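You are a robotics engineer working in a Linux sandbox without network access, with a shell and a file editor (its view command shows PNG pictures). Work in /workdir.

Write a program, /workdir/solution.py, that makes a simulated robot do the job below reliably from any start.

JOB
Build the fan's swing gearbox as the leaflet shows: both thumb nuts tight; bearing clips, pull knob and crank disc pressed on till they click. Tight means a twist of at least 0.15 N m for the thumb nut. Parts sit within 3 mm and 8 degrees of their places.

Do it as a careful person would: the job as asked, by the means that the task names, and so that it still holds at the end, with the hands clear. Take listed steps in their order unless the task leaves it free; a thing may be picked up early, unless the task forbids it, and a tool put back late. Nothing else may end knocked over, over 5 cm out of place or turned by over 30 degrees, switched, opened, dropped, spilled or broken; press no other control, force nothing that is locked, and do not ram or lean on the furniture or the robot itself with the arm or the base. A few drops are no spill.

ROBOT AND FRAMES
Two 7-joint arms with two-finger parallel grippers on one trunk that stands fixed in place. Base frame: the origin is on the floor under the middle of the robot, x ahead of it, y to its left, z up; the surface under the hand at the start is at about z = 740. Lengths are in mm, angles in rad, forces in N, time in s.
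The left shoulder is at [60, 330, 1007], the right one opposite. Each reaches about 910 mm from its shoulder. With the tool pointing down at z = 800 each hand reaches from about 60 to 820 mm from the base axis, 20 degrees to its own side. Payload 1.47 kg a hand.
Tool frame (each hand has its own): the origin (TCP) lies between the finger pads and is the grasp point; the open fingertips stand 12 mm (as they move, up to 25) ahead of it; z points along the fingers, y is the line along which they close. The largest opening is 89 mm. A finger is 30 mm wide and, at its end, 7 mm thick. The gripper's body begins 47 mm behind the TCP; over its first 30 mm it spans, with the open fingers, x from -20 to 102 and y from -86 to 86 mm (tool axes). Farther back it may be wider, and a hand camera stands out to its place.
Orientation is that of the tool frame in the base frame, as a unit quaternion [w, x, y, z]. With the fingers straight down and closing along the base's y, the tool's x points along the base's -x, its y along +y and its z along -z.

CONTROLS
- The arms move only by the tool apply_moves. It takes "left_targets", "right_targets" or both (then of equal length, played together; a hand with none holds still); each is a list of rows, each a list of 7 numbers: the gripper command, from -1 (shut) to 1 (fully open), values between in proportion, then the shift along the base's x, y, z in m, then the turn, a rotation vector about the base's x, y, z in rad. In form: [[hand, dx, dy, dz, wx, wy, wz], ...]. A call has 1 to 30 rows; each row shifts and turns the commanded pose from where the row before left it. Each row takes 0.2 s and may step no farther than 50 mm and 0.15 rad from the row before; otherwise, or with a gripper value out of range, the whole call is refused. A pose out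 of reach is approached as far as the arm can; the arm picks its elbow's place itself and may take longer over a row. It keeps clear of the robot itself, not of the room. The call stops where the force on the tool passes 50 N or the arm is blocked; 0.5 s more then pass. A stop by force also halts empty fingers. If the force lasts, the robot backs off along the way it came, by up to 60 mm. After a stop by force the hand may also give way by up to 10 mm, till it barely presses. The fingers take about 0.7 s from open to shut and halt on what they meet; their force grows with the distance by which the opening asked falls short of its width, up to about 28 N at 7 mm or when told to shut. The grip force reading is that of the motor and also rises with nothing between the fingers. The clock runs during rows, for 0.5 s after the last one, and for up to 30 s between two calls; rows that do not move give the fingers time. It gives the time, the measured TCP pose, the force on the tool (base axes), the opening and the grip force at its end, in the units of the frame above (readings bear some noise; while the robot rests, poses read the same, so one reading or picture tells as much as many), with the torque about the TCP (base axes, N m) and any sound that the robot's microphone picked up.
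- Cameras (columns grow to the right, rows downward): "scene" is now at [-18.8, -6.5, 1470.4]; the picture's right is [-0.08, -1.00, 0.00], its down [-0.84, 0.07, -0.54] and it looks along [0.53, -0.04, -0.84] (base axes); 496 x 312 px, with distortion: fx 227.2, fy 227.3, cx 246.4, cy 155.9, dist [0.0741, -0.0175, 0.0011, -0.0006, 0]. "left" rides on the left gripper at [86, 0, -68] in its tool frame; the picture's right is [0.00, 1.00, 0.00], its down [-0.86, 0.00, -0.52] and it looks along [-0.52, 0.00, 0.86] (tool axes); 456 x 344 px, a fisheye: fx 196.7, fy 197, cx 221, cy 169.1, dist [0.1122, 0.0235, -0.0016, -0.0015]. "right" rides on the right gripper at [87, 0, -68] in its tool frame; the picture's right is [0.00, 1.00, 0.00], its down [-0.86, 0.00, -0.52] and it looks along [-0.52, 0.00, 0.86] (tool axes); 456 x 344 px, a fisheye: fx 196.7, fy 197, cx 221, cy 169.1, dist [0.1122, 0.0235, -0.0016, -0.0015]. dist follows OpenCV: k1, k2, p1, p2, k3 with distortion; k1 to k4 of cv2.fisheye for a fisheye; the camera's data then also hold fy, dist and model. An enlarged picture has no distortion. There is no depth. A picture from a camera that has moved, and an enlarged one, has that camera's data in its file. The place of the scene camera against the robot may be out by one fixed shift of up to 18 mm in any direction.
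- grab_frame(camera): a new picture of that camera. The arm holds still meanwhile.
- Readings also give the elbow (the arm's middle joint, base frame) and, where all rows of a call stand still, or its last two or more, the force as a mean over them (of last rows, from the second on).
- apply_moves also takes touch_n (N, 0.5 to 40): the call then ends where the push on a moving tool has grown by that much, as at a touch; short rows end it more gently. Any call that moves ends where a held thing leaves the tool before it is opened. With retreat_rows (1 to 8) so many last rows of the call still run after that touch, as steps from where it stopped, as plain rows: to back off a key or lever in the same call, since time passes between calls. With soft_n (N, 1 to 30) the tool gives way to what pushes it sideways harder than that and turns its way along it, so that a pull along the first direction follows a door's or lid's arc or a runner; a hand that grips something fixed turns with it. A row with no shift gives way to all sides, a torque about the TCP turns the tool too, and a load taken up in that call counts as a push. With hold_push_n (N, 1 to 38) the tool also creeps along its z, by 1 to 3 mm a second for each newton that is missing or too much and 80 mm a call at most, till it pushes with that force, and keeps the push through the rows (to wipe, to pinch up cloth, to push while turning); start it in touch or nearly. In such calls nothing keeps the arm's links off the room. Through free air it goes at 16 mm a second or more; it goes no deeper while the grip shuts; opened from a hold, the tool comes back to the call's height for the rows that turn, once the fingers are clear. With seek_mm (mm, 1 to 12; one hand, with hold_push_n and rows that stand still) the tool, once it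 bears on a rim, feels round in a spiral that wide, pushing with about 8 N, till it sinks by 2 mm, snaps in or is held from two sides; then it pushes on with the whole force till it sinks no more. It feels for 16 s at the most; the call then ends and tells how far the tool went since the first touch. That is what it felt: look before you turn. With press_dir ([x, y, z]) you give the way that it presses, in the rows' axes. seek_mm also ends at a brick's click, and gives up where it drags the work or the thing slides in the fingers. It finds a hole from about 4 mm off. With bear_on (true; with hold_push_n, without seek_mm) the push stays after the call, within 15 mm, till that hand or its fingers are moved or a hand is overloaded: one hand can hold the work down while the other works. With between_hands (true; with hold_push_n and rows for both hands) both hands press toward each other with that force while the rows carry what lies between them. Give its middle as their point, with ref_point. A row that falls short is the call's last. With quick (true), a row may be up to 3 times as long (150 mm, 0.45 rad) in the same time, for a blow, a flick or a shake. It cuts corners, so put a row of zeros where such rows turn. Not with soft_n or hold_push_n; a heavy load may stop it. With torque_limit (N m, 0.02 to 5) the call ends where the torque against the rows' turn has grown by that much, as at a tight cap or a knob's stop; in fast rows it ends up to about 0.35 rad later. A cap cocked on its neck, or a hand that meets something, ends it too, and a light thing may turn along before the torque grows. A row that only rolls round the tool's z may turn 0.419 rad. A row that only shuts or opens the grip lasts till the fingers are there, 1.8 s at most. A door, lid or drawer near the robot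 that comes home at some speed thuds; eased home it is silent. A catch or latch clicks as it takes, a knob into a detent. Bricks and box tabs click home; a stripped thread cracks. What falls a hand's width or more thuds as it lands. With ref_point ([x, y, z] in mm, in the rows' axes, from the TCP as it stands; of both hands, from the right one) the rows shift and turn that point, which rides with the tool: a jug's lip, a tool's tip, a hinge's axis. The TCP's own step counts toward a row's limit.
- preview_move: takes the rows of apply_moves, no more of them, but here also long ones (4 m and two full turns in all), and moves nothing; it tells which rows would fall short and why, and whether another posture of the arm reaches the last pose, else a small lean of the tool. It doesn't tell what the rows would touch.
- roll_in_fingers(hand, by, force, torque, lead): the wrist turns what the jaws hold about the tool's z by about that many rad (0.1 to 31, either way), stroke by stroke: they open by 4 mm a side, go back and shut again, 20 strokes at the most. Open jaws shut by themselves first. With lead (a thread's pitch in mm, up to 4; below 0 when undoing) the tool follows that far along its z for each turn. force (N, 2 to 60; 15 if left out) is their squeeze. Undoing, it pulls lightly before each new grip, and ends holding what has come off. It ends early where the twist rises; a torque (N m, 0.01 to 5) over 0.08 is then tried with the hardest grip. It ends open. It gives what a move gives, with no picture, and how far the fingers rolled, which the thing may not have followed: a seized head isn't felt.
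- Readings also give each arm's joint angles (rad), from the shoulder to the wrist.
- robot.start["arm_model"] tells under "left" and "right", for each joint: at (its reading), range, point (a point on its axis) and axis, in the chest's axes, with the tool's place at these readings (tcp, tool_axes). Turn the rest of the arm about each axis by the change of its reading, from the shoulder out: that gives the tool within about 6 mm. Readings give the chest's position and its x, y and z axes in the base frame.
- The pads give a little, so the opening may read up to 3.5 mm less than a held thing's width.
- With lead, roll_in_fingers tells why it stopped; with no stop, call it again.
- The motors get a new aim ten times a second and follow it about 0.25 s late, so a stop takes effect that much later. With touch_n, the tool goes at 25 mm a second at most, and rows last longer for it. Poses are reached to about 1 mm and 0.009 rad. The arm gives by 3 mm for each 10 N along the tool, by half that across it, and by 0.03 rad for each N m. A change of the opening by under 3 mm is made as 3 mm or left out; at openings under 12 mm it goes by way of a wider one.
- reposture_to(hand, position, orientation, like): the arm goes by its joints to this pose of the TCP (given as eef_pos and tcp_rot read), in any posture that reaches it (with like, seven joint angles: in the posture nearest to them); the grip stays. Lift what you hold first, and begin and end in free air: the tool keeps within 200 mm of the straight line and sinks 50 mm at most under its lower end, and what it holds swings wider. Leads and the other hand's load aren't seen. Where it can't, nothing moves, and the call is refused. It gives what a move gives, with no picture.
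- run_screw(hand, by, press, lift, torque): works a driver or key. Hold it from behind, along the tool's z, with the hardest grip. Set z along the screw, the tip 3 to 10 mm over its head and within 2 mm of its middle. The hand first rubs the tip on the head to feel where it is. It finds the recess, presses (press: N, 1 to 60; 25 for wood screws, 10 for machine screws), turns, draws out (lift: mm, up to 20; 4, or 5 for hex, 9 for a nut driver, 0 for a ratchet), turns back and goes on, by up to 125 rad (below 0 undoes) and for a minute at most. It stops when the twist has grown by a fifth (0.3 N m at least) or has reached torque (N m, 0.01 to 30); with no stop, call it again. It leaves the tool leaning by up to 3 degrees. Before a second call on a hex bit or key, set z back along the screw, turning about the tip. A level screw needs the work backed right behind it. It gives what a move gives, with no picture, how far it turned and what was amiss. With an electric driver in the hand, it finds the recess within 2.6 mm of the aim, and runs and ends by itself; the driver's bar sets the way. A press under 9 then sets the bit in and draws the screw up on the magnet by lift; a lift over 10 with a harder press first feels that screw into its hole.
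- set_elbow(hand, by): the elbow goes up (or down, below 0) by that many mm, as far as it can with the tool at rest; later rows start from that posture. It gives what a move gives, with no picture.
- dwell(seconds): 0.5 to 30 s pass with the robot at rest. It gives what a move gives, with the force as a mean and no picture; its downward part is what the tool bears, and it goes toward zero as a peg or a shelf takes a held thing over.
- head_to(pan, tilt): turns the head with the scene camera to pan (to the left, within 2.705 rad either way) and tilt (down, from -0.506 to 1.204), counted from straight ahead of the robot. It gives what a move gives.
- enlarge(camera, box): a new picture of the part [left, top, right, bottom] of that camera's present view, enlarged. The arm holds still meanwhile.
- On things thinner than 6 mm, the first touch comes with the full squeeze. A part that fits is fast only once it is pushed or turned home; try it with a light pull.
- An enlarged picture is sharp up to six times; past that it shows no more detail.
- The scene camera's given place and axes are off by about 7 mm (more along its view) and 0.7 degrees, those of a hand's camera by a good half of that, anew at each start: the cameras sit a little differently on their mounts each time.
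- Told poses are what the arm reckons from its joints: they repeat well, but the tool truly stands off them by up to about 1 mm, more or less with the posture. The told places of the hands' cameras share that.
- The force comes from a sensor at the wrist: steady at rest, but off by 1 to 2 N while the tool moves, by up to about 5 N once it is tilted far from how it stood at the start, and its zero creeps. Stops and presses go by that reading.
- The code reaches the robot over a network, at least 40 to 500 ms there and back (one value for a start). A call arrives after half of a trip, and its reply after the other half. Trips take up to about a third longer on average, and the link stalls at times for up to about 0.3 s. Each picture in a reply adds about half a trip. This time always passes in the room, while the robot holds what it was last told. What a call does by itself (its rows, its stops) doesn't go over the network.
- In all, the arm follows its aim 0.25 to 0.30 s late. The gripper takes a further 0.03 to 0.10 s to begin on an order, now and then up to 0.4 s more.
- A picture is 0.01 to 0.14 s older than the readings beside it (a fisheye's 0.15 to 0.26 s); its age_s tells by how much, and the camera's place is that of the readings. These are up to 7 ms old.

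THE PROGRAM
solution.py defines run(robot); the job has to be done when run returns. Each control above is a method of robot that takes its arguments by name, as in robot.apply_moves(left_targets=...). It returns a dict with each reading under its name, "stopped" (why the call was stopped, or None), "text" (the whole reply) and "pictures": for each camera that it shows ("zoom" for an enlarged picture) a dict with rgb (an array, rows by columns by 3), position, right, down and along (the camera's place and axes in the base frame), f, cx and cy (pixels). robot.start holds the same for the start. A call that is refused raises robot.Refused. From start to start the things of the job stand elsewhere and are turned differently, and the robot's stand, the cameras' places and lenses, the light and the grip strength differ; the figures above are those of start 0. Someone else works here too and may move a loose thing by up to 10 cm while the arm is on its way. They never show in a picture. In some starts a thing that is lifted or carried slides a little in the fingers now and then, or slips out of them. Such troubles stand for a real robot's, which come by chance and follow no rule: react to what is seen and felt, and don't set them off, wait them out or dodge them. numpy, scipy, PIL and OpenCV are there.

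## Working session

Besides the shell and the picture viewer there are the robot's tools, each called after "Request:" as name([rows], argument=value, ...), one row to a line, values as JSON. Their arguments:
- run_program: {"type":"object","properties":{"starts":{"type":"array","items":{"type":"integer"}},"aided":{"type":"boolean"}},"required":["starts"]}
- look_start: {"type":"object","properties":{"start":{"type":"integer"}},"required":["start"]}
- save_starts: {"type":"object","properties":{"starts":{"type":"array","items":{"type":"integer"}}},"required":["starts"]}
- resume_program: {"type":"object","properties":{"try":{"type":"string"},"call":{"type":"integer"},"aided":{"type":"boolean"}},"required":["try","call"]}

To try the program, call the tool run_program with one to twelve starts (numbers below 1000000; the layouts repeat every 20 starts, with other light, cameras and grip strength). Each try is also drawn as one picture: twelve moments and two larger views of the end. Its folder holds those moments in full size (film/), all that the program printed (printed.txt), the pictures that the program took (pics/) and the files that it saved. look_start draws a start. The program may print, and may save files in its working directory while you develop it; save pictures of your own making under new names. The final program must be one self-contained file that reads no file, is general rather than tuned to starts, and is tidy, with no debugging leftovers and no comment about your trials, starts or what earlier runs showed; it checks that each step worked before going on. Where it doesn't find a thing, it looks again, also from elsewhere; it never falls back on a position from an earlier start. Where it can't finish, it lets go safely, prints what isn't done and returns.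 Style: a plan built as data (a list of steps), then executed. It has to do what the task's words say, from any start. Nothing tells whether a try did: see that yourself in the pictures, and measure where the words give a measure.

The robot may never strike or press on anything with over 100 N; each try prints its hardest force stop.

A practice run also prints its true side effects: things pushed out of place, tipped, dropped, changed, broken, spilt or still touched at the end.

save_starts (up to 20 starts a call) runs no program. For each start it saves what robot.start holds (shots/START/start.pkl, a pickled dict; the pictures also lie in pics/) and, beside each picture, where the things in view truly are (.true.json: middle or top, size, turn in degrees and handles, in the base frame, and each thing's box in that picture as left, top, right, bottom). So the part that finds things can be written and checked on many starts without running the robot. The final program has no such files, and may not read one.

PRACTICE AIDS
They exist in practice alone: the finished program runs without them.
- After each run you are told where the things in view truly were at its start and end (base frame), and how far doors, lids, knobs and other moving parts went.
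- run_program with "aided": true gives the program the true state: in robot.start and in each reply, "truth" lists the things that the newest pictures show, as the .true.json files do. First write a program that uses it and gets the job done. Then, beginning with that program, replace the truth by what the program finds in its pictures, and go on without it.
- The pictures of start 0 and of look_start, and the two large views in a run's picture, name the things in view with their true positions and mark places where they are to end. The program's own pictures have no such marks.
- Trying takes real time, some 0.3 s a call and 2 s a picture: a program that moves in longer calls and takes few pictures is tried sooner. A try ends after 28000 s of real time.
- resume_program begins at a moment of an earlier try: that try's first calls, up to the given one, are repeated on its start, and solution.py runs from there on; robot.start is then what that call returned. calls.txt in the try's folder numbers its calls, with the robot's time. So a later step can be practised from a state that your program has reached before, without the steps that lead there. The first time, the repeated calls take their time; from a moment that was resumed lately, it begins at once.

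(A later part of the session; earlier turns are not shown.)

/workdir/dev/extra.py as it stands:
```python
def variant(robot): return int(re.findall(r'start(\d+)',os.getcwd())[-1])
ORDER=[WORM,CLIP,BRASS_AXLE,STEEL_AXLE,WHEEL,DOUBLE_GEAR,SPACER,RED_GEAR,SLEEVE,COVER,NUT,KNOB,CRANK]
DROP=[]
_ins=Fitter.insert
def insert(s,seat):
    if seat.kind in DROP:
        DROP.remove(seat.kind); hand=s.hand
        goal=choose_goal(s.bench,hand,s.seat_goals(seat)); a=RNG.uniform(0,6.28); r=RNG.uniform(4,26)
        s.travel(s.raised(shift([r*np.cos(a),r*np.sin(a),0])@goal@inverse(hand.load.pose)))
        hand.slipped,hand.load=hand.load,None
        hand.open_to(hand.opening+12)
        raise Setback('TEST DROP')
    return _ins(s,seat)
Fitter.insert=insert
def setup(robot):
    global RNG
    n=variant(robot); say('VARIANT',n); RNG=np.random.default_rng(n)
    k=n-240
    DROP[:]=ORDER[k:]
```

```bash
cd /workdir && cat src/e_vision.py
```

```text
# ---------------------------------------------------------------- seeing

@dataclass(eq=False)
class Thing:
    """A part, or anything else that has a shape, where it was last seen."""
    kind: Kind
    pose: np.ndarray

    @property
    def middle(self):
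        return carry(self.pose, self.kind.shape.middle)

    @property
    def points(self):
        return carry(self.pose, self.kind.shape.points)

    @property
    def lowest(self):
        return self.points[:, 2].min()

    @property
    def afloat(self):
        """The height of its lowest point over the board or the table, whichever is nearer."""
        return min((self.lowest - z for z in (TABLE_Z, BOARD_Z)), key=abs)

    def moved(self, by):
        return Thing(self.kind, by @ self.pose)

    def turned(self, by):
        """The thing turned about its middle."""
        return self.moved(with_point_at(by, self.middle, self.middle))

    def set_at(self, place):
        """The thing with its middle over a place, and its lowest point level with it."""
        return self.moved(shift(place - np.r_[self.middle[:2], self.lowest]))

    def distance(self, points, limit):
        return self.kind.shape.distance(carry(inverse(self.pose), points), limit)

    def hides(self, points, eye):
        back = inverse(self.pose)
        return self.kind.shape.hides(carry(back, points), carry(back, eye))


BOARD_BLUE = np.array([0.79, 1.0, 1.23])
FAINT_EDGE = 0.03
TOOTH_BLUR = 1.1


def ramp(values, zero, one):
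    return np.clip((values - zero) / (one - zero), 0, 1)


def likeness(rgb, colour):
    """How well each pixel fits a colour, from 0 to 1."""
    red, green, blue = np.moveaxis(np.log(rgb + 6), -1, 0)
    warmth, lime, light = red - blue, green - (red + blue) / 2, rgb[..., 1]
    neutral = ramp(warmth, -0.26, -0.12) * ramp(warmth, 0.44, 0.3) * ramp(np.abs(lime), 0.2, 0.1)
    yellow = ramp(lime, 0.11, 0.2) * ramp(warmth, 0.1, 0.4)
    return {
        "blue": lambda: ramp(warmth, -0.1, -0.22) * ramp(light, 20, 40),
        "green": lambda: ramp(lime - 0.4 * np.maximum(warmth, 0), 0.12, 0.3),
        "red": lambda: ramp(lime, -0.05, -0.18) * ramp(warmth, 0.1, 0.4),
        "yellow": lambda: yellow,
        "brass": lambda: np.maximum(yellow, 0.7 * ramp(light, 225, 250)),
        "white": lambda: neutral * ramp(light, 40, 110),
        "grey": lambda: neutral * ramp(light, 25, 55),
        "black": lambda: np.maximum(neutral * ramp(light, 150, 100), ramp(light, 45, 25)),
    }[colour]()


def sample(image, pixels):
    """The image's values at a two-dimensional array of pixel positions; zero outside."""
    return cv2.remap(image, pixels.astype(np.float32), None, cv2.INTER_LINEAR)


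def edge_tensor(rgb, blur):
    """For each pixel its squared relative contrast, as a vector at twice the gradient's angle and as a number."""
    smooth = cv2.GaussianBlur(rgb, (0, 0), blur)
    dx, dy = cv2.Sobel(smooth, -1, 1, 0), cv2.Sobel(smooth, -1, 0, 1)
    xx, xy, yy = [cv2.transform(product, np.ones((1, 3))) for product in (dx * dx, dx * dy, dy * dy)]
    light = cv2.GaussianBlur(smooth[..., 1], (0, 0), 3 * blur) + 50
    return np.dstack([xx - yy, 2 * xy, xx + yy]) * ((blur ** 2 + 1) / 64 / light[..., None] ** 2)


def doubled(normals):
    return np.c_[normals[:, 0] ** 2 - normals[:, 1] ** 2, 2 * normals[:, 0] * normals[:, 1]]


def camera_pose(picture):
    return shift(picture["position"]) @ turn(rotvec(np.column_stack([picture[k] for k in ("right", "down", "along")])))


class View:
    """A picture without distortion, the pose of the camera that took it, and the things that may block its sight."""

    def __init__(self, picture, correction=np.eye(4), gains=1.0, screens=()):
        self.rgb = (picture["rgb"] * gains).astype(np.float32)
        self.focal = picture["f"]
        self.centre = np.array([picture["cx"], picture["cy"]])
        self.size = np.array(self.rgb.shape[1::-1])
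        self.pose = camera_pose(picture) @ correction
        self.eye = self.pose[:3, 3]
        self.screens = list(screens)
        self.emphasis = (1, 1)
        self.heeded = np.ones(self.rgb.shape[:2], np.float32)
        self.maps = {}

    def project(self, points):
        local = (points - self.eye) @ self.pose[:3, :3]
        return self.centre + self.focal * local[..., :2] / np.maximum(local[..., 2:], 1)

    def on_level(self, pixels, z):
        """Where the rays of pixels come to a height."""
        rays = (pixels - self.centre) / self.focal @ self.pose[:3, :2].T + self.pose[:3, 2]
        return self.eye + rays * (z - self.eye[2]) / np.minimum(rays[..., 2:], -1e-3)

    def scale(self, point):
        """Pixels for each mm at a point."""
        return self.focal / max((point - self.eye) @ self.pose[:3, 2], 30)

    def shows(self, points, margin=3):
        pixels = self.project(points)
        return ((pixels > margin) & (pixels < self.size - margin)).all(-1)

    def map(self, function, argument):
        """A function of the whole picture, worked out once."""
        if (function, argument) not in self.maps:
            self.maps[function, argument] = function(self.rgb, argument)
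        return self.maps[function, argument]

    def features(self, colour, zoom):
        """The picture shrunk by zoom, as edge directions and likeness to a colour."""
        smooth = cv2.GaussianBlur(np.dstack([self.rgb, self.map(likeness, colour), self.heeded]), (0, 0), 0.45 / zoom)
        small = cv2.warpAffine(smooth, np.eye(2, 3) * zoom, (self.size * zoom).astype(int).tolist())
        tensor = edge_tensor(small[..., :3], 0.6)
        directions = tensor[..., :2] / (tensor[..., 2:] + (2 * FAINT_EDGE) ** 2)
        return np.dstack([directions * small[..., 4:] ** 4, small[..., 3]])

    def disregard(self, thing):
        """Keeps the edges and the colour of a pale thing that is known from being taken for those of another."""
        outline = Outline(self, thing)
        half = outline.normals[:, ::-1] * [-1, 1] * outline.lengths[:, None] * outline.scale / 2
        ends = np.round(np.stack([outline.pixels - half, outline.pixels + half], 1)).astype(np.int32)
        cv2.polylines(self.heeded, ends, False, 0, 1 + int(1.6 * outline.scale))
        for colour in ("grey", "white"):
            self.maps[likeness, colour] = likeness(self.rgb, colour) * self.heeded * (1 - self.silhouette(thing))

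    def silhouette(self, thing):
        body = np.zeros(self.size[::-1], np.uint8)
        for hull in thing.kind.shape.hulls:
            corners = np.clip(self.project(carry(thing.pose, hull)), -2000, 2000)
            cv2.fillConvexPoly(body, cv2.convexHull(np.round(corners).astype(np.int32)), 1)
        return body


class Outline:
    """Those edges of a thing that a view should show. On the silhouette the normals point outward."""

    def __init__(self, view, thing):
        self.view = view
        self.colour = thing.kind.colour
        self.scale = view.scale(thing.middle)
        rows = thing.kind.shape.edges(carry(inverse(thing.pose), view.eye))
        points = carry(thing.pose, rows[:, :3])
        keep = np.flatnonzero(view.shows(points) & (sample(view.heeded, view.project(points)[None])[0] > 0.5))
        for screen in [thing] + view.screens:
            keep = keep[~screen.hides(points[keep], view.eye)]
        self.points, self.soft = points[keep], rows[keep, 6] > 0
        self.pixels = view.project(self.points)
        along = view.project(self.points + 0.1 * rows[keep, 3:6] @ thing.pose[:3, :3].T) - self.pixels
        self.normals = unit(along[:, ::-1] * [-1, 1])
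        self.lengths = 10 * norm(along) / self.scale * norm(self.normals * view.emphasis)
        self.outer = np.zeros(len(keep), bool)
        if len(keep):
            before, behind = self.across(view.silhouette(thing), np.outer(1.6 + 0.7 * self.scale * self.soft, [-1, 1])).T
            self.normals[behind > before] *= -1
            self.outer = behind != before

    def across(self, image, steps):
        return sample(image, self.pixels[:, None] + self.normals[:, None] * steps[..., None])

    def edges(self, reach):
        """The edges met along each normal within a reach in mm: their offsets, their strengths from 0 to 1,
        and how far the part's colour ends at them."""
        stride = max(0.7, reach * self.scale / 25)
        steps = np.arange(-int(reach * self.scale / stride) - 3, int(reach * self.scale / stride) + 4) * stride
        tensor = self.across(self.view.map(edge_tensor, 1), steps)
        if self.soft.any():
            blurred = self.view.map(edge_tensor, max(1, round(TOOTH_BLUR * self.scale)))
            tensor[self.soft] = self.across(blurred, steps)[self.soft]
        along_normal = (tensor[..., :2] * doubled(self.normals)[:, None]).sum(2)
        contrast = np.sqrt(np.maximum(along_normal - 0.3 * tensor[..., 2], 0))
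        before, at, after = contrast[:, :-2], contrast[:, 1:-1], contrast[:, 2:]
        peak = (at > before) & (at >= after)
        offsets = steps[1:-1] + peak * stride / 2 * (after - before) / np.maximum(2 * at - before - after, 1e-9)
        apart = 1 + self.scale * (0.5 + 0.7 * self.soft[:, None])
        inside, outside = [self.across(self.view.map(likeness, self.colour), offsets + side * apart) for side in (-1, 1)]
        return offsets / self.scale, peak * at ** 2 / (at ** 2 + FAINT_EDGE ** 2), inside - outside

    def slack(self):
        """How far an edge may lie off its stroke, in mm."""
        return (0.2 + 0.7 / self.scale + 0.4 * self.soft)[:, None]


def evidence(thing, views):
    """The share of the thing's edges that the views show, that of its silhouette's colour, and the edges' length."""
    sums = np.array([0, 5.0, 0, 5.0])
    for outline in (Outline(view, thing) for view in views):
        if len(outline.points):
            offsets, strengths, contrast = outline.edges(1.5)
            met = (strengths * np.exp(-0.5 * (offsets / outline.slack()) ** 2)).max(1)
            rim = outline.lengths * outline.outer
            sums += met @ outline.lengths, outline.lengths.sum(), contrast[:, offsets.shape[1] // 2] @ rim, rim.sum()
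    return sums[0] / sums[1], sums[2] / sums[3], sums[1]


def refine(thing, views, spread, reach, axes=np.eye(4)):
    """The thing moved so that its outline lies on the edges found within reach (mm) of it.

    spread is how far it may be expected to shift along the three axes, and to turn about them.
    """
    frame = with_point_at(axes, 0 * X, thing.middle)
    local = inverse(frame) @ thing.pose
    moved = np.zeros(6)
    for span in sorted({reach, max(reach / 2, 1), 1}, reverse=True):
        rows = []
        for outline in (Outline(view, thing) for view in views):
            if len(outline.points):
                moves = outline.view.project(outline.points + 0.01 * frame[:3, :3].T[:, None]) - outline.pixels
                slopes = (moves * outline.normals).sum(2).T / (0.01 * outline.scale)
                slopes = np.c_[slopes, np.cross(carry(inverse(frame), outline.points), slopes)] * spread
                offsets, strengths, contrast = outline.edges(span + 0.3)
                strengths[outline.outer] *= 0.4 + 2 * np.maximum(contrast[outline.outer], 0)
                rows.append((slopes, offsets, strengths, outline.slack(), outline.lengths[:, None]))
        step = np.zeros(6)
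        for blur in span * np.geomspace(0.5, 0.1, 5):
            matrix, pull = np.eye(6), -moved
            for slopes, offsets, strengths, slack, lengths in rows:
                misses = offsets - (slopes @ step)[:, None]
                shares = strengths * np.exp(-0.5 * misses ** 2 / (blur ** 2 + 0.6 * slack ** 2))
                shares *= 0.5 * lengths / ((shares.sum(1, keepdims=True) + 0.2) * slack ** 2)
                matrix += slopes.T * shares.sum(1) @ slopes
                pull += slopes.T @ (shares * offsets).sum(1)
            step = np.linalg.solve(matrix, pull)
        moved += step
        frame = frame @ shift((step * spread)[:3]) @ turn((step * spread)[3:])
        thing = Thing(thing.kind, frame @ local)
    return thing


def stencil(outline, zoom):
    """Weights for the edge directions and the colour along an outline in its view shrunk by zoom, and their corner."""
    pixels = outline.pixels * zoom
    corner = np.floor(pixels.min(0)) - 3
    weights = np.zeros((*(pixels.max(0) - corner + 4).astype(int)[::-1], 3), np.float32)

    def add(layers, side, values):
        np.add.at(weights[..., layers], tuple(np.round(pixels - corner + side * outline.normals).astype(int).T[::-1]), values)
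    add(slice(2), 0, doubled(outline.normals) * outline.lengths[:, None])
    add(2, -1.6, outline.lengths * outline.outer)
    add(2, 1.6, -outline.lengths * outline.outer)
    return weights, corner


def search(kind, views, poses, offsets, grain):
    """Scores each pose at the best of the offsets. Gives (score, thing) pairs, the best first."""
    middle = Thing(kind, poses[0]).middle
    layers = []
    for view in views:
        zoom = min(1.0, 1 / (grain * view.scale(middle)))
        shifts = np.round((view.project(middle + offsets) - view.project(middle)) * zoom).astype(int)
        layers.append((view, zoom, view.features(kind.colour, zoom), shifts.min(0), shifts - shifts.min(0)))
    found = []
    for pose in poses:
        total, length = np.zeros(len(offsets)), 20
        for view, zoom, features, first, shifts in layers:
            outline = Outline(view, Thing(kind, pose))
            if len(outline.points):
                weights, corner = stencil(outline, zoom)
                size = (weights.shape[1::-1] + shifts.max(0)).tolist()
                window = cv2.warpAffine(features, np.c_[np.eye(2), -corner - first], size, flags=cv2.INTER_NEAREST)
                total += cv2.matchTemplate(window, weights, cv2.TM_CCORR)[shifts[:, 1], shifts[:, 0]]
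                length += outline.lengths.sum()
        found.append((total.max() / length ** 0.5, Thing(kind, shift(offsets[total.argmax()]) @ pose)))
    return sorted(found, key=lambda pair: -pair[0])


@lru_cache(maxsize=None)
def stances(kind, leaning):
    """The ways a part can be turned when it lies flat, or, if leaning, at all."""
    slender = np.median(np.ptp(kind.shape.box, axis=0)) < 0.5 * kind.shape.reach
    spacing = (12 if slender else 26) * DEG if leaning else min(18 * DEG, 4.5 / kind.shape.reach ** 0.9)
    ups = list(kind.ups)
    if leaning:
        ups += list(unit(grid((3, 3, 3), 1) + 1e-3)) + list(carry(turn(Y * spacing), Z) @ SPINS[:, :3, :3])
    kept = np.zeros((0, 4, 4))
    for up, yaw in itertools.product(ups, np.linspace(0, 2 * np.pi, 2 * int(np.pi / spacing), endpoint=False)):
        pose = turn(Z * yaw) @ swing(up, Z)
        if (kind.misfit(kept, pose) > 0.9 * spacing).all():
            kept = np.r_[kept, [pose]]
    return kept


def highest_scoring(pairs):
    return max(pairs, key=lambda pair: pair[0], default=(0, None))


def merit(thing, views):
    """How well the views bear a thing out: the more edges the better, where it is there at all."""
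    edges, colour, length = evidence(thing, views)
    return (edges + 0.5 * colour - 0.4) * length ** 0.5


def borne_out(thing, views, strictness=1.0):
    edges, colour, length = evidence(thing, views)
    plain_by_edges = edges > 0.62 * strictness and edges * length > 5 * thing.kind.shape.reach
    return (length > max(1.3 * thing.kind.shape.reach, 22) and (colour > 0.25 * strictness or plain_by_edges)
            and edges + 0.5 * colour > thing.kind.least_clarity * strictness)


def explained(thing, views, others):
    """Whether a fit mostly covers what known things of its colour already account for."""
    twins = [other for other in others if other.kind.colour == thing.kind.colour]
    return all(np.count_nonzero(body * sum(map(view.silhouette, twins))) > 0.5 * body.sum()
               for view in views for body in [view.silhouette(thing)])


def grounded(thing, views, give):
    """The thing fitted again, its foot on the board or the table if it is that low; give is how far it may tip."""
    ray = thing.middle - views[0].eye
    low = thing.afloat < 4.5
    start = thing.moved(shift(-ray / ray[2] * thing.afloat * low))
    return refine(start, views, [2, 2, 0.02 if low else 2, give, give, 0.1], 1 + 2 * thing.kind.grain)


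def settled(thing, views):
    """The ways to take a fit, each with its likelihood: as leaning, and as lying flat if it nearly does."""
    up = max((thing.pose[:3, :3] @ same[:3, :3] @ up for same in thing.kind.symmetries for up in thing.kind.ups),
             key=lambda axis: axis[2])
    if angle_between(up, Z) * thing.kind.shape.reach > 2:
        yield 0.85 - 0.08 * (thing.kind.lean(thing.pose) > 100 * DEG), squared_up(grounded(thing, views, 0.1))
    if angle_between(up, Z) < 13 * DEG:
        flat = grounded(thing.turned(swing(up, Z)), views, 0)
        if not 0.5 < abs(flat.afloat) < 4:
            yield 1 - 0.05 * (flat.kind.lean(flat.pose) > 0.1) - 0.08 * (flat.afloat > 1), flat


def squared_up(thing):
    """A round part turned about its own axis so that its x or z axis points up as far as it can."""
    axis = thing.kind.round_about
    if axis is None or abs(thing.pose[2, :3] @ axis) > 0.9999:
        return thing
    up = thing.pose[2, :3]
    return Thing(thing.kind, thing.pose @ turn(Z * heading(up) if axis[2] else Y * np.arctan2(up[0], up[2])))


def lookalikes(thing):
    """Poses in which a part looks much the same: tipped a little about its top or its lower half, or spun."""
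    upmost = np.abs(thing.pose[2, :3]).argmax()
    up = thing.pose[:3, upmost] * np.sign(thing.pose[2, upmost])
    top, low = thing.middle + np.outer([0.5, -0.2], up) * np.ptp(thing.kind.shape.box[:, upmost])
    turns = [(way * angle, pivot) for way in SPINS[::3, :3, 0] for angle in (0.08, 0.2) for pivot in (top, low)]
    turns += [(up * angle, top) for angle in np.arange(0, 360, 8) * DEG if thing.kind.round_about is None]
    return [thing.moved(with_point_at(turn(vector), pivot, pivot)) for vector, pivot in turns]


def locate(kind, views, place, radius, highest, possible, slopes=()):
    """The best possible fit of a loose part near a place, with its score.

    highest is how high its foot may be, and slopes are turns by which it is likely to be tipped there.
    """
    best = {}

    def try_from(starts, reach=3 * kind.grain):
        for start in starts:
            free = squared_up(refine(start, views, [3, 3, 3, 0.2, 0.2, 0.2], reach))
            for odds, fit in [*settled(free, views), *settled(start, views)]:
                sort = odds < 0.86, round(kind.lean(fit.pose) / (90 * DEG) - 0.15)
                if possible(fit):
                    best[sort] = highest_scoring([best.get(sort, (0, None)), (odds * merit(fit, views), fit)])
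        return highest_scoring(best.values())

    level = (TABLE_Z + highest) / 2
    small = kind.shape.reach < 40
    score, thing = 0, None
    level_stances = stances(kind, False)
    rounds = [level_stances, level_stances]
    if small:
        rounds += [stances(kind, True), [slope @ stance for slope in slopes for stance in level_stances]]
    for number, turns in enumerate(filter(len, rounds)):
        centre, span = (thing.middle, radius / 2) if number == 1 and thing else (place, radius)
        offsets = grid((span, span, highest - level + 2), 1.2 * kind.grain)
        poses = [Thing(kind, stance).set_at(np.r_[centre[:2], level]).pose for stance in turns]
        ranked = [start for _, start in search(kind, views, poses, offsets, kind.grain)]
        score, thing = try_from([*itertools.islice(filter(possible, ranked), 4)]
                                + [start for start in ranked if start.pose[2, 2] > 0.7][:3])
    tried = []
    for sort in list(best) * 3 if small else ():
        if best[sort][0] > max(0.65 * score, 3) and best[sort][1] not in tried:
            tried.append(best[sort][1])
            score, thing = try_from(sorted(lookalikes(tried[-1]), key=lambda start: -merit(start, views))[:4], 1.5)
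    return score, thing


def track(thing, views, radius, spread=(2, 2, 0, 0, 0, 0.1)):
    """A thing found again where it was or, if that fits clearly better, after a slide of up to radius."""
    stayed = refine(thing, views, spread, 2)
    grain = thing.kind.grain
    start = search(thing.kind, views, [thing.pose], grid((radius, radius, 0), grain / 1.5), grain)[0][1]
    if norm(start.middle - stayed.middle) < grain + 0.5:
        return stayed
    slid = refine(start, views, spread, 2.5 * grain)
    return slid if 0.82 * merit(slid, views) > merit(stayed, views) else stayed


def in_fingers(held, view, pads):
    """A held part fitted as it was or, if that fits clearly better, after a slide and a turn between the pads.

    One view cannot tell how far away the part is, so it is only moved across the line of sight.
    """
    view.emphasis = (0.15, 1)
    ray = (held.middle - view.eye) @ pads[:3, :3]
    axes = pads @ turn(Y * np.arctan2(ray[0], ray[2]))
    stayed = refine(held, [view], [0.5, 0.1, 0, 0, 0.002, 0], 1.5, axes)
    poses = [pads @ turn(Y * pitch) @ inverse(pads) @ held.pose for pitch in np.arange(-30, 31, 3) * DEG]
    poses = [held.pose] + [pose for pose in poses if held.kind.misfit(pose, held.pose) > DEG]
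    ranked = search(held.kind, [view], poses, np.outer(np.arange(-6, 14, 0.5), pads[:3, 2]), held.kind.grain)
    slid = [refine(start, [view], [1, 0.1, 0, 0, 0.05, 0], 1.5, axes) for _, start in ranked[:3]]
    return max([stayed] + slid, key=lambda fit: evidence(fit, [view])[0] + 0.17 * (fit is stayed))
```

```bash
cd /workdir && cat src/f_hand.py src/h_plan.py src/y_plan.py src/z_run.py
```

```text
# ---------------------------------------------------------------- cameras and hands

class Camera:
    """One of the robot's cameras, with what has been learned about its mounting and its colour cast."""

    def __init__(self, robot, name):
        self.robot = robot
        self.name = name
        self.lens = robot.start["pictures"][name]
        self.correction = np.eye(4)
        self.gains = np.ones(3)

    def look(self, pose, point, size, screens=()):
        """An enlarged view, size mm wide, of a point; pose is the camera's as the robot tells it."""
        lens = self.lens
        matrix = np.array([[lens["f"], 0, lens["cx"]], [0, lens["fy"], lens["cy"]], [0, 0, 1]])
        rim = carry(inverse(pose @ self.correction), point) + size / 2 * np.array([-X, -Y, X, Y])
        project = cv2.fisheye.projectPoints if lens["model"] == "fisheye" else cv2.projectPoints
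        pixels = project(rim[None], 0 * X, 0 * X, matrix, np.array(lens["dist"], float))[0].reshape(4, 2)
        limits = np.array(lens["rgb"].shape[1::-1])
        first = np.clip(pixels.min(0), 0, limits - 30)
        box = np.r_[first, np.clip(pixels.max(0), first + 30, limits)].tolist()
        picture = self.robot.enlarge(camera=self.name, box=box)["pictures"]["zoom"]
        return View(picture, self.correction, self.gains, screens)

    def balance(self, view):
        """Takes out the colour cast, by the board's blue in a view."""
        blue = view.rgb[(view.rgb[..., 2] > 1.15 * view.rgb[..., 0]) & (view.rgb[..., 1] > 50)]
        if len(blue) > 2000:
            self.gains = self.gains * BOARD_BLUE / np.median(blue / blue[:, 1:2], 0)


def line(start, end, stride, sweep=None):
    """Poses from start (left out) to end, in a straight line; sweep is the turn about the vertical."""
    if sweep is None:
        sweep = wrap(yaw_of(end) - yaw_of(start))
    lean = rotvec(inverse(start) @ turn(-Z * sweep) @ end)
    way = end[:3, 3] - start[:3, 3]
    count = 1 + int(max(norm(way) / stride, (abs(sweep) + norm(lean)) / 0.145))
    return [with_point_at(turn(Z * sweep * s) @ start @ turn(lean * s), 0 * X, start[:3, 3] + way * s)
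            for s in np.arange(1, count + 1) / count]


def gap_between(a, b):
    """How far apart two tool poses are, a turn counted as the way of a point 50 mm off."""
    return max(norm(a[:3, 3] - b[:3, 3]), 50 * norm(rotvec(inverse(a) @ b)))


class Hand:
    """Moves one hand and keeps its latest readings. load is what it holds, in the tool's frame."""

    def __init__(self, robot, side, sounds):
        self.robot = robot
        self.side = side
        self.shoulder = carry(MIRROR[side], SHOULDER)
        self.parking = MIRROR[side] @ shift([380, -560, 1020]) @ attitude(1.2) @ MIRROR[side]
        self.sounds = sounds
        self.note(robot.start)
        self.easy_joints = self.joints
        self.aim = self.pose
        self.grip = self.opening
        self.load = self.slipped = None
        self.missed = []
        self.camera = Camera(robot, side)
        self.mount = inverse(self.pose) @ camera_pose(self.camera.lens)

    def note(self, reply):
        def reading(name):
            return np.array(reply[f"{self.side}_{name}"], float)
        self.pose = shift(reading("eef_pos")) @ turn(Rotation.from_quat(np.roll(reading("tcp_rot"), -1)).as_rotvec())
        self.opening = float(reading("opening"))
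        self.force = reading("ft_force")
        self.torque = reading("ft_torque")
        self.joints = reading("joint angles")
        self.sounds += [row for row in reply["text"].splitlines() if row.startswith("heard")]
        return reply

    def look(self, point, size, screens=()):
        fingers = Thing(Kind("fingers", "black", finger_shape(round(self.opening, 1))), self.pose)
        return self.camera.look(self.pose @ self.mount, point, size, [fingers, *screens])

    def load_hides(self, points):
        """Whether the load is in the way of the camera's sight of points in the tool's frame."""
        return self.load and self.load.hides(points, self.mount[:3, 3]).any()

    def follow(self, path, **options):
        """Moves through the poses, one row each. Returns why it was stopped, or None."""
        for first in range(0, len(path), 30):
            poses = [self.aim] + path[first:first + 30]
            grip = np.clip(2 * self.grip / FULL_OPENING - 1, -1, 1)
            rows = [np.r_[grip, (b[:3, 3] - a[:3, 3]) / 1000, rotvec(b @ inverse(a))].tolist()
                    for a, b in zip(poses, poses[1:])]
            stopped = self.note(self.robot.apply_moves(**{f"{self.side}_targets": rows}, **options))["stopped"]
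            self.aim = self.pose if stopped else poses[-1]
            if self.load and self.opening < self.grip + 1.5:
                self.slipped, self.load = self.load, None
                raise Setback(f"the {self.slipped.kind.name} slipped from the fingers")
            if stopped:
                return stopped
        return None

    def open_to(self, opening):
        if abs(opening - self.grip) > 0.3:
            self.grip = opening
            self.follow([self.aim] * 2)

    def move(self, path):
        """Moves through free air. True if the tool ends where it should."""
        goal = path[-1]
        for attempt in range(4):
            stopped = self.follow(path + [goal])
            if stopped:
                raise Setback(f"the {self.side} hand was stopped: {stopped}")
            miss = gap_between(self.pose, goal)
            if miss < 0.9 + 0.5 * attempt:
                return True
            if miss > 4:
                self.note(self.robot.set_elbow(hand=self.side, by=200))
            elif attempt == 0:
                self.follow([goal] * 2)
            self.aim = self.pose
            path = line(self.aim, goal, 20)
        return False

    def untangle(self):
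        """Takes the hand high over the table, and there brings the arm into an easy posture by its joints."""
        place = self.parking[:3, 3] * [1, 0.5, 1] + Z * 40
        level = upright(self.aim, self.aim[2, 3] + 30)
        above = upright(self.aim, place[2])
        self.follow(line(self.aim, level, 30) + line(level, above, 30) + line(above, with_point_at(above, 0 * X, place), 30))
        orientation = np.roll(Rotation.from_matrix(self.parking[:3, :3]).as_quat(), 1)
        self.note(self.robot.reposture_to(hand=self.side, position=place.tolist(),
                                          orientation=orientation.tolist(), like=self.easy_joints.tolist()))
        self.aim = self.pose

    def strain(self, pose):
        """How hard a tool pose is for the arm; the more so over or under one that it did not get to."""
        near = [gap_between(shift(Z * (missed[2, 3] - pose[2, 3])) @ pose, missed) < 25 for missed in self.missed]
        return posture(self.side, pose)[0] + 8 * sum(near)

    def feel_to(self, goal, touch=3.0, stride=4.0):
        """Moves slowly in a straight line till it touches something. True if it did."""
        touched = self.follow(line(self.aim, goal, stride), touch_n=touch) is not None
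        if not touched and gap_between(self.pose, goal) > 5:
            self.fall_short(goal)
        return touched

    def spin(self, by, lead):
        """Turns what is between the fingers, stroke by stroke. Returns why it was stopped, or None."""
        stopped = self.note(self.robot.roll_in_fingers(hand=self.side, by=float(by), force=20, lead=lead))["stopped"]
        self.aim, self.grip = self.pose, self.opening
        return stopped

    def wring(self, twist):
        """One slow stroke to the right with the hardest grip; once that gets hard, it goes on in small steps till the
        twist (N m) is borne. The readings jitter, so the third greatest counts as what is borne; it is returned."""
        back = MIRROR[self.side][1, 1] * self.joints[6] + 0.75
        self.move(line(self.aim, self.aim @ turn(-Z * back), 5, back))
        start, opening, idle, felt = self.aim, self.grip, self.torque[2], [0.0] * 3
        self.open_to(0)
        if self.follow([start @ turn(Z * 0.05 * row) for row in range(30)], torque_limit=twist / 2):
            while sorted(felt)[-3] < twist and len(felt) < 25:
                self.follow([self.aim @ turn(Z * 0.025)] * 3)
                felt.append(self.torque[2] - idle)
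        self.open_to(opening)
        self.follow([with_point_at(self.aim, 0 * X, start[:3, 3])])
        return sorted(felt)[-3]

    def fall_short(self, goal):
        self.aim = self.pose
        self.missed.append(goal)
        raise Setback(f"the {self.side} hand does not get to its goal")

    def sweep_to(self, goal):
        """The turn about the vertical that leads to the goal without winding up the wrist."""
        swing_round = wrap(heading(goal[:3, 3] - self.shoulder) - heading(self.pose[:3, 3] - self.shoulder))
        likely = swing_round + MIRROR[self.side][1, 1] * (self.joints[6] - posture(self.side, goal)[1])
        return likely + wrap(yaw_of(goal) - yaw_of(self.aim) - likely)


# ---------------------------------------------------------------- choosing grips

COST_LIMIT = 22.0
RELEASE_GAP = 5.0


@dataclass
class Grasp:
    """A way to pick a part up: the part's pose as it is taken to be, and the tool's pose in the part's frame."""
    cost: float = COST_LIMIT
    hand: Hand = None
    part: np.ndarray = None
    hold: np.ndarray = None
    width: float = 0.0
    opening: float = 0.0


@lru_cache(maxsize=None)
def pad_holds(width, zs, half_x, pitch):
    """Tool poses, pitched about the closing line, whose pads bear on a patch of a part, and how poorly they do."""
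    patch = np.array(list(itertools.product(np.linspace(-half_x, half_x, 9), [0], np.linspace(*zs, 15))))
    tool = shift(patch.mean(0)) @ attitude(0, pitch)
    tips = grid((12, 0, 14), 1) * [1.5, 0, 1]
    x, _, z = np.moveaxis(carry(inverse(tool), patch) - tips[:, None], -1, 0)
    inside = 4.9 - corner_distance(np.abs(x) - 10.9, z + 4.9)
    weights = ramp(inside, 0, 1.5) + 1e-9
    weights /= weights.sum(1, keepdims=True)
    length = np.sqrt(12 * np.abs(weights @ np.square(patch).sum(1) - np.square(weights @ patch).sum(1)))
    depth = inside.max(1)
    firm = (depth > 1.5) & (length > 2.2)
    holds = np.array([tool @ shift(tip - Z * tip_reach(width)) for tip in tips[firm]])
    return holds, 5 / length[firm] + 4 / depth[firm] + np.square(tips[firm] / [20, 1, 30]).sum(1)


@lru_cache(maxsize=None)
def working_balls(width, opening):
    """The room that the hand needs to shut from an opening to a width."""
    shut, wide = hand_balls(width), hand_balls(opening)
    return np.r_[shut[shut[:, 3] == 0], wide + np.outer(wide[:, 3] > 0, [0, 0, 0, 3])]


def leaning_cost(tools):
    tilt, roll = tilt_of(tools) / DEG, np.arcsin(np.minimum(np.abs(tools[..., 2, 1]), 1)) / DEG
    return np.where((tilt > -33) & (tilt < 62) & (roll < 35), (tilt / 45) ** 2 + (roll / 12) ** 2, np.inf)


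def rate_holds(bench, hand, targets, holds, costs, balls, limit, slack, without=None):
    """For each hold, its cost with the part at the best of the targets, and that target's pose.

    targets is a pair of poses and their own costs. Holds that cost over the limit, or slack more than the best, get inf.
    """
    poses, rough = targets[0], targets[1] + leaning_cost(targets[0] @ holds[0])
    best, chosen = np.full(len(holds), np.inf), np.zeros(len(holds), int)
    for index in np.argsort(rough):
        bar = np.minimum(best, min(limit, best.min() + slack)) - 0.05
        if (costs + rough[index] >= bar).all():
            break
        total = costs + rough[index] + 0.6 * hand.strain(poses[index] @ holds[costs.argmin()])
        hopeful = np.flatnonzero(total < bar)
        gaps = bench.clearance(balls, poses[index] @ holds[hopeful], without)
        total = total[hopeful] + 2 / np.maximum(gaps, 1e-3) - 0.5
        better = (total < bar[hopeful]) & (gaps > 0.3)
        best[hopeful[better]], chosen[hopeful[better]] = total[better], index
    return best, poses[chosen]


def choose_grasp(bench, hands, thing, goals, failed, limit=COST_LIMIT):
    """The best way to pick a thing up so that it can be put at one of the goals; failed lists tool poses to shun."""
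    starts = thing.kind.equivalents(thing.pose)
    families = []
    for grip, pitch in itertools.product(thing.kind.grips, np.arange(-180, 180, 7.5) * DEG):
        holds, costs = pad_holds(grip.width, grip.zs, grip.half_x, pitch)
        hold = grip.frame @ holds[costs.argmin()]
        shunned = np.array([sum(2.5 * (gap_between(tool, other) < 20) for other in failed) for tool in starts @ hold])
        bound = costs.min() + leaning_cost(starts @ hold).min() + (goals[1] + leaning_cost(goals[0] @ hold)).min()
        families += [(bound + extra, grip, grip.width + gap, holds, costs + extra, shunned)
                     for gap, extra in ((14, 0), (7, 1))]
    best = Grasp(limit)
    for bound, grip, opening, holds, costs, shunned in sorted(families, key=lambda family: family[0]):
        holds = grip.frame @ holds
        for hand in hands if bound < best.cost - 0.6 else ():
            picked, parts = rate_holds(bench, hand, (starts, shunned), holds, costs,
                                       working_balls(grip.width, opening), best.cost, 5, thing)
            placed, _ = rate_holds(bench, hand, goals, holds, picked,
                                   working_balls(grip.width, grip.width + RELEASE_GAP), best.cost, 0, thing)
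            index = placed.argmin()
            if placed[index] < best.cost:
                best = Grasp(placed[index], hand, parts[index], holds[index], grip.width, opening)
    return best


def choose_goal(bench, hand, goals):
    """The goal that a hand gets its load to most easily; it may have to let go a little above it."""
    balls = working_balls(round(hand.opening), round(hand.opening) + RELEASE_GAP)
    for lift in (0, 1.5, 3):
        cost, poses = rate_holds(bench, hand, (shift(Z * lift) @ goals[0], goals[1]),
                                 inverse(hand.load.pose)[None], np.zeros(1), balls, COST_LIMIT, 0)
        if cost[0] < COST_LIMIT:
            return shift(-Z * lift) @ poses[0]
    raise Setback(f"the {hand.load.kind.name} cannot be put there as it is held")


def resting_goals(bench, kind, place):
    """Poses on free spots of the board from which a part settles upright or, at a cost, on its side or head."""
    poses, costs = [], []
    for spot, up in itertools.product(bench.free_spots(place, kind.shape.reach + 60), kind.ups):
        thing = Thing(kind, turn(Y * np.pi) if up[2] < 0 else swing(up, Z)).set_at(0 * X)
        feet = thing.points[thing.points[:, 2] < 0.3]
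        tipping = [(np.cross(Z, way), np.arctan2((feet @ way).max(), thing.middle[2])) for way in (X, -X, Y, -Y)]
        unsteady = max(angle for _, angle in tipping) < 15 * DEG
        leans = [(0, thing)] + [(2 * share, thing.turned(turn(axis * angle * share)).set_at(0 * X))
                                for axis, angle in tipping if angle > 15 * DEG for share in (0.25, 0.5)]
        for there in shift(spot) @ SPINS:
            onward = 15 * unsteady if up is Z else 8 - 4 * up[2] + min(3, strain_to_right(kind, there @ thing.pose))
            poses += [there @ leaning.pose for _, leaning in leans]
            costs += [onward + cost for cost, _ in leans]
    ends = kind.symmetries if kind.round_about is not Z else kind.symmetries[::1 + kind.same_inverted]
    return np.concatenate([np.array(poses) @ end for end in ends]), np.tile(costs, len(ends))


def strain_to_right(kind, pose):
    """How hard it is for either arm to take a lying part so that it can stand it up."""
    tools = [pose @ same @ grip.frame @ attitude(0, 67 * DEG)
             for same in kind.symmetries for grip in kind.grips if grip.frame[2, 2] > 0.9]
    return min([posture(side, tool)[0] for tool in tools if leaning_cost(tool) < 1 for side in MIRROR], default=np.inf)


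# ---------------------------------------------------------------- the job

WORM_SEAT = Seat(WORM, (WORM_X, 0, 13.6), mouth=8.2, catch=6.9, drop=5.5, rub=1.2)
CLIP_SEATS = [Seat(CLIP, (WORM_X, y, 14.25), mouth=4.5, catch=2.9, proud=1, yaw=90 * DEG,
                   play=(0.5, 0), rub=4, tolerance=1.4) for y in (BEARING_Y, -BEARING_Y)]
AXLE_SEATS = [Seat(kind, (x, 0, 2), mouth=7.7, catch=2.2, rub=1.2)
              for kind, x in ((BRASS_AXLE, IDLER_X), (STEEL_AXLE, CLUTCH_X), (STEEL_AXLE, CRANK_X))]
WHEEL_SEAT = Seat(WHEEL, (CLUTCH_X, 0, 9.67), mouth=46.3, catch=40, drop=4)
DOUBLE_GEAR_SEAT = Seat(DOUBLE_GEAR, (IDLER_X, 0, 9.67), mouth=26.3, catch=20)
SPACER_SEAT = Seat(SPACER, (CRANK_X, 0, 9.67), mouth=46.3, catch=40)
RED_GEAR_SEAT = Seat(RED_GEAR, (CRANK_X, 0, 26.5), mouth=29.5, catch=23)
SLEEVE_SEAT = Seat(SLEEVE, (CLUTCH_X, 0, 26.67), mouth=29.3, catch=23)
COVER_SEAT = Seat(COVER, (0, 0, 14), mouth=19.3, catch=13, rub=2.3)
NUT_SEATS = [Seat(NUT, (x, 0, 40.7), mouth=12.3, catch=9.4, proud=6.5, rub=1.2) for x in (-STUD_X, STUD_X)]
KNOB_SEAT = Seat(KNOB, (CLUTCH_X, 0, 41), mouth=15, catch=9, proud=1, rub=1.2)
CRANK_SEAT = Seat(CRANK, (CRANK_X, 0, 41), mouth=15, catch=9, proud=1, rub=1.2)


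@dataclass
class Step:
    words: str
    action: callable
    arguments: tuple


PLAN = [
    Step("lay the worm in its bearings", Fitter.fit, (WORM_SEAT,)),
    Step("put on the first bearing clip", Fitter.fit, (CLIP_SEATS[0],)),
    Step("press the first bearing clip home", Fitter.press, (CLIP_SEATS[0], 11.8)),
    Step("put on the second bearing clip", Fitter.fit, (CLIP_SEATS[1],)),
    Step("press the second bearing clip home", Fitter.press, (CLIP_SEATS[1], 11.8)),
    Step("put in the brass axle", Fitter.fit, (AXLE_SEATS[0],)),
    Step("put in the first steel axle", Fitter.fit, (AXLE_SEATS[1],)),
    Step("put in the second steel axle", Fitter.fit, (AXLE_SEATS[2],)),
    Step("put on the worm wheel", Fitter.fit, (WHEEL_SEAT,)),
    Step("put on the double gear", Fitter.fit, (DOUBLE_GEAR_SEAT,)),
    Step("put on the spacer", Fitter.fit, (SPACER_SEAT,)),
    Step("put on the red gear", Fitter.fit, (RED_GEAR_SEAT,)),
    Step("put on the clutch sleeve", Fitter.fit, (SLEEVE_SEAT,)),
    Step("put on the cover", Fitter.fit, (COVER_SEAT,)),
    Step("put on the first thumb nut", Fitter.fit, (NUT_SEATS[0],)),
    Step("tighten the first thumb nut", Fitter.tighten, (NUT_SEATS[0],)),
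    Step("put on the second thumb nut", Fitter.fit, (NUT_SEATS[1],)),
    Step("tighten the second thumb nut", Fitter.tighten, (NUT_SEATS[1],)),
    Step("put on the pull knob", Fitter.fit, (KNOB_SEAT,)),
    Step("press the pull knob home", Fitter.press, (KNOB_SEAT, 28.9)),
    Step("put on the crank disc", Fitter.fit, (CRANK_SEAT,)),
    Step("press the crank disc home", Fitter.press, (CRANK_SEAT, 9.8, 13)),
]


def carry_out(fitter, step, attempts=8):
    for attempt in range(attempts):
        if attempt:
            with fitter.trying("make a fresh start"):
                fitter.recover()
        with fitter.trying(step.words):
            return step.action(fitter, *step.arguments)
    raise CannotFinish(f"{attempts} attempts to {step.words} failed")


def run(robot):
    fitter = Fitter(robot)
    to_do = list(PLAN)
    try:
        fitter.get_ready()
        while to_do:
            carry_out(fitter, to_do[0])
            to_do.pop(0)
    except Exception as trouble:
        print(f"Stopped: {trouble}. Not done: {'; '.join(step.words for step in to_do)}.")
    if fitter.bench:
        fitter.stand_clear()
```

```bash
cd /workdir && cat dev/harness.py; cat dev/show.py; cat dev/build.sh; ls dev runs | head -80; ls runs/037_start251
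```

```text
# ================================================================ development logging
import pickle,time,traceback,builtins,sys
OUT=open('out.txt','w'); LOG=[]; TRUTH={}; T0=time.time(); CLOCK=[0,0]
np.set_printoptions(precision=2,suppress=True,linewidth=200)
def say(*a): builtins.print('%4.0f c%d v%d'%(CLOCK[0],CLOCK[1],len(LOG)-1),*[round(float(x),2) if isinstance(x,(float,np.floating)) else x for x in a],file=OUT,flush=True)
def print(*a):
    say('PRINT',*a)
    if str(a[0]).startswith('Stopped'): say(traceback.format_exc())
class Spy:
    def __init__(s,r): s._r=r; s.start=r.start; s.Refused=r.Refused; s.last=None
    def __getattr__(s,n):
        def f(**k):
            if n in ('set_elbow','reposture_to'):
                h=[h for h in CREW.hands if h.side==k['hand']][0]; say(n,h.side,'aim',pd(h.aim),'is',pd(h.pose),h.joints,'q7 %.2f'%posture(h.side,h.aim)[1])
            if time.time()-T0>LIMIT: raise RuntimeError('dev time limit')
            r=getattr(s._r,n)(**k); s.last=r; CLOCK[0]=r.get('time_s',CLOCK[0]); CLOCK[1]+=1
            for row in r['text'].splitlines():
                if row.startswith('heard'): say('HEARD',row)
            if r.get('stopped') and 'changed by as much' not in r['stopped']: say('STOPPED',n,r['stopped'][:150])
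            if 'torque_limit' in k: say('TWIST',[(r[h+'_ft_torque'],r[h+'_ft_force'],r[h+'_opening'],r[h+'_gripper_force']) for h in ('left','right') if h+'_targets' in k],'before',CREW.hand.torque)
            if 'seek_mm' in k: say('SEEK',[x[:260] for x in r['text'].splitlines() if not x.startswith(('left','right','chest','head ','time'))][:3])
            if n=='roll_in_fingers': say('ROLL',k,[x for x in r['text'].splitlines() if not x.startswith(('left','right','chest','head ','time'))][:4],r[k['hand']+'_ft_torque'],r[k['hand']+'_eef_pos'],[x for x in r if 'roll' in x])
            return r
        return f
_look=Camera.look
def look(self,pose,point,size,screens=()):
    v=_look(self,pose,point,size,screens); r=self.robot.last; p=dict(r['pictures']['zoom']); p['rgb']=cv2.imencode('.jpg',p['rgb'][...,::-1],[1,96,cv2.IMWRITE_JPEG_SAMPLING_FACTOR,cv2.IMWRITE_JPEG_SAMPLING_FACTOR_444])[1]
    f=sys._getframe(1); tag=[]
    while f and len(tag)<2:
        if f.f_code.co_name not in ('look','views_of','w','wide_view'): tag.append(f.f_code.co_name)
        f=f.f_back
    v.index=len(LOG); v.truth=r.get('truth') or []; h=[h for h in CREW.hands if h.side==self.name]
    LOG.append(dict(tag=tag[0],pic=p,hand=self.name,correction=self.correction,gains=self.gains,screens=[(t.kind.name,t.pose) for t in screens],truth=v.truth,P=np.array(point),size=size,fits=[],
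        pose=h[0].pose if h else None,opening=h[0].opening if h else 0,load=(h[0].load.kind.name,h[0].load.pose) if h and h[0].load else None,fitted=[(t.kind.name,t.pose) for t in CREW.bench.fitted.values()] if CREW.bench else []))
    return v
Camera.look=look
def err(t,views):
    n='gear case' if t.kind.name=='gearbox' else t.kind.name; m=carry(t.pose,CASE.shape.middle) if n=='gear case' else t.middle
    T=[u for v in views for u in v.truth if n in u['name']]
    return np.round(min((m-u['centre'] for u in T),key=norm),1) if T else '?'
def desc(t,views):
    for v in views: LOG[v.index]['fits'].append((t.kind.name,t.pose))
    return '%s at %s lean %.0f yaw %.1f err %s ev %s'%(t.kind.name,np.round(t.middle,1),t.kind.lean(t.pose)/DEG,heading(t.pose[:3,1])/DEG-90,err(t,views),np.array(evidence(t,views)))
def hook(owner,name,after):
    f=owner[name] if isinstance(owner,dict) else getattr(owner,name)
    def w(*a,**k):
        t=time.time(); r=f(*a,**k); after(r,time.time()-t,*a); return r
    if isinstance(owner,dict): owner[name]=w
    else: setattr(owner,name,w)
G=globals()
hook(G,'locate',lambda r,t,*a: r[1] and say('  locate',desc(r[1],a[1]),'merit %.1f'%r[0],'OK' if borne_out(r[1],a[1]) else 'no','%.1fs'%t))
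hook(G,'track',lambda r,t,*a: say('  track',LOG[-1]['tag'],desc(r,a[1]),'moved',r.middle-a[0].middle))
hook(G,'level_fit',lambda r,t,*a: say('  level_fit',desc(r,[a[1]]),'%.1fs'%t))
hook(G,'loose_fit',lambda r,t,*a: say('  loose_fit',desc(r,[a[1]]),'%.1fs'%t))
hook(G,'hand_eye',lambda r,t,*a: say('hand_eye',r[0][:3,3],rotvec(r[0])*1e3,r[1][:3,3],r[2]))
hook(Scout,'survey',lambda r,t,s: say('SURVEY missing',[k.name for k in s.missing()],'board',s.bench.board.pose[:3,3],heading(s.bench.board.pose[:3,0])/DEG,'leaflet',s.bench.leaflet.pose[:3,3],heading(s.bench.leaflet.pose[:3,0])/DEG,'%.0fs'%t))
_init=Scout.__init__
def init(s,*a): 
    global CREW; CREW=s; _init(s,*a)
Scout.__init__=init
def pd(p): return '%s yaw %.0f tilt %.0f'%(np.round(p[:3,3],1),yaw_of(p)/DEG,tilt_of(p)/DEG)
def gd(g):
    if not g.hand: return 'none'
    return '%.2f %s w%.0f o%.0f pitch %.0f tip %s tool %s'%(g.cost,g.hand.side,g.width,g.opening,tilt_of(g.hold)/DEG,carry(g.hold,Z*tip_reach(g.width)).round(1),pd(g.part@g.hold))
def incase(h):
    if not CREW.bench: return ''
    p=inverse(CREW.bench.gearbox.pose)@h.pose@(h.load.pose if h.load else shift(Z*tip_reach(h.opening)))
    return ('part %s low %.1f'%(np.round(Thing(h.load.kind,p).middle,1),Thing(h.load.kind,p).lowest)) if h.load else 'tips %s'%np.round(p[:3,3],1)
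def rel(a,b,frame): return '%s pitch %.1f'%(np.round((b.middle-a.middle)@frame[:3,:3],1),rotvec(b.pose@inverse(a.pose))@frame[:3,1]/DEG)
hook(G,'choose_grasp',lambda r,t,*a: say(' grasp',a[2].kind.name,gd(r),'%.1fs'%t))
hook(G,'choose_goal',lambda r,t,*a: say(' goal',pd(r@inverse(a[1].load.pose)),'lean %.0f'%(a[1].load.kind.lean(r)/DEG),'%.1fs'%t))
hook(Hand,'feel_to',lambda r,t,h,goal,*a: say('  feel','TOUCH' if r else 'free',incase(h),'miss',np.round(h.pose[:3,3]-goal[:3,3],1),'F',h.force))
hook(Hand,'open_to',lambda r,t,h,o: abs(h.opening-o)>1 and say('  opening',h.opening,'asked',o,'N',h.robot.last.get(h.side+'_gripper_force')))
def _cl(seen,t,held,view,pads):
    LOG[view.index]['fits'].append((seen.kind.name,seen.pose))
    say('  load',rel(held,seen,pads),np.array(evidence(seen,[view])),'err',err(seen,[view]))
hook(G,'in_fingers',_cl)
_sits=Fitter.sits
def sits(s,thing,seat):
    r=_sits(s,thing,seat)
    if sys._getframe(1).f_code.co_name=='measure':
        v=sys._getframe(1).f_locals['views']; home=Thing(seat.kind,s.bench.gearbox.pose@seat.pose(0)); desc(thing,v)
        say(' MEASURE',seat.kind.name,r,'miss',np.round((thing.middle-home.middle)@s.bench.gearbox.pose[:3,:3],1),'ang %.1f'%(seat.kind.misfit(thing.pose,home.pose)/DEG),'ev',np.array(evidence(thing,v)),'err',err(thing,v))
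    return r
Fitter.sits=sits
_co=carry_out
def carry_out(f,step): say('STEP',step.words,'real %.0f cpu %.0f'%(time.time()-T0,time.process_time())); _co(f,step)
_follow=Hand.follow
def follow(h,path,**k):
    r=_follow(h,path,**k)
    f=sys._getframe(1)
    if f.f_code.co_name=='wring': h.debug_felt=(f.f_locals['idle'],f.f_locals['felt'][3:])
    if not k and norm(h.force)>7: say('  force',h.force,incase(h))
    return r
Hand.follow=follow
hook(Hand,'wring',lambda r,t,h,tw: say('  WRING',r,tw,h.joints[6],incase(h),h.debug_felt[0],np.array(h.debug_felt[1]),'after',h.torque,[x for x in h.robot.last if 'mean' in x]))
hook(Fitter,'rub',lambda r,t,s,seat: say('  RUBBED',incase(s.hand),s.hand.force))
import os,re
LIMIT=9000
say('cwd',os.getcwd())
def setup(robot): pass
_run=run
def run(robot):
    try: setup(robot); _run(Spy(robot))
    except Exception: say('CRASH',traceback.format_exc()); builtins.print('CRASH')
    finally:
        say('END real %.0f cpu %.0f'%(time.time()-T0,time.process_time())); pickle.dump(LOG,open('log.pkl','wb'))
"""show.py 'run:indices;run:indices' cols size [crop_mm] [nofit|both] -> pics/m.png"""
import sys; sys.path.insert(0,'/workdir/dev')
from lib import *
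cols=int(sys.argv[2]); size=int(sys.argv[3]); crop=float(sys.argv[4]) if len(sys.argv)>4 else 0; mode=sys.argv[5] if len(sys.argv)>5 else ''
ims=[];lab=[]
for spec in sys.argv[1].split(';'):
    run,idx=spec.split(':',1); L=nlog(run.replace('s','_start') if 'start' not in run else run)
    idx=eval(idx); idx=[idx] if isinstance(idx,int) else idx
    for i in idx:
        if i>=len(L): continue
        e=L[i]; v=NV(e); fits=[thing_of(e,*f) for f in e['fits']]
        for f in {'':[fits[-3:]],'nofit':[[]],'both':[[],fits[-3:]]}[mode]:
            ims.append(draw(v,f,(e['P'],crop) if crop else None,size)); lab.append(f"{run[-3:]} {i} {e['tag']}")
mont(ims,'/workdir/pics/m.png',cols,lab)
#!/bin/bash
# build.sh [clean|extra]
cd /workdir; cat src/*.py > solution.py
[ "$1" = clean ] || cat dev/harness.py >> solution.py
[ "$1" = extra ] && cat dev/extra.py >> solution.py
python3 -m py_compile solution.py
dev:
_all.py
b_kin_old.py
blue.pkl
brief.sh
build.sh
cal.pkl
case_par.pkl
case_par3.pkl
collect.py
cols.pkl
data.py
drift.py
e1.py
e2.py
e3.py
e4.py
e5.py
e6.py
ed.py
extra.py
fit0.py
gt.pkl
harness.py
lib.py
m_case.py
m_case2.py
m_case3.py
m_fing.py
m_left.py
m_parts.py
m_parts2.py
meas.py
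mk.sh
mont.py
prints.sh
rng.sh
show.py
stats.py
step.sh
t.py
t_boot.py
t_borrow.py
t_cal.py
t_col.py
t_insp.py
t_load.py
t_loc.py
t_one.py
t_plan.py
t_sight.py
t_tilt.py
t_worm.py
tries.py
x0.py
x1.py

runs:
003_start0
004_start0
005_start0
006_start0
007_start0
008_start0
009_start0
010_start0
011_start0
012_start0
013_start0
014_start0
015_start0
016_start0
017_start0
018_start19
018_start7
019_start19
020_start101
021_start100
021_start102
021_start103
calls.txt
film
film.png
log.pkl
out.txt
pics
printed.txt
solution.py
```

```bash
cd /workdir && python3 dev/show.py '037s251:167,169,172' 3 450 0 both; ls -la pics/m.png
```

```text
-rw-r--r-- 1 agent agent 1382285 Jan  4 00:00 pics/m.png
```

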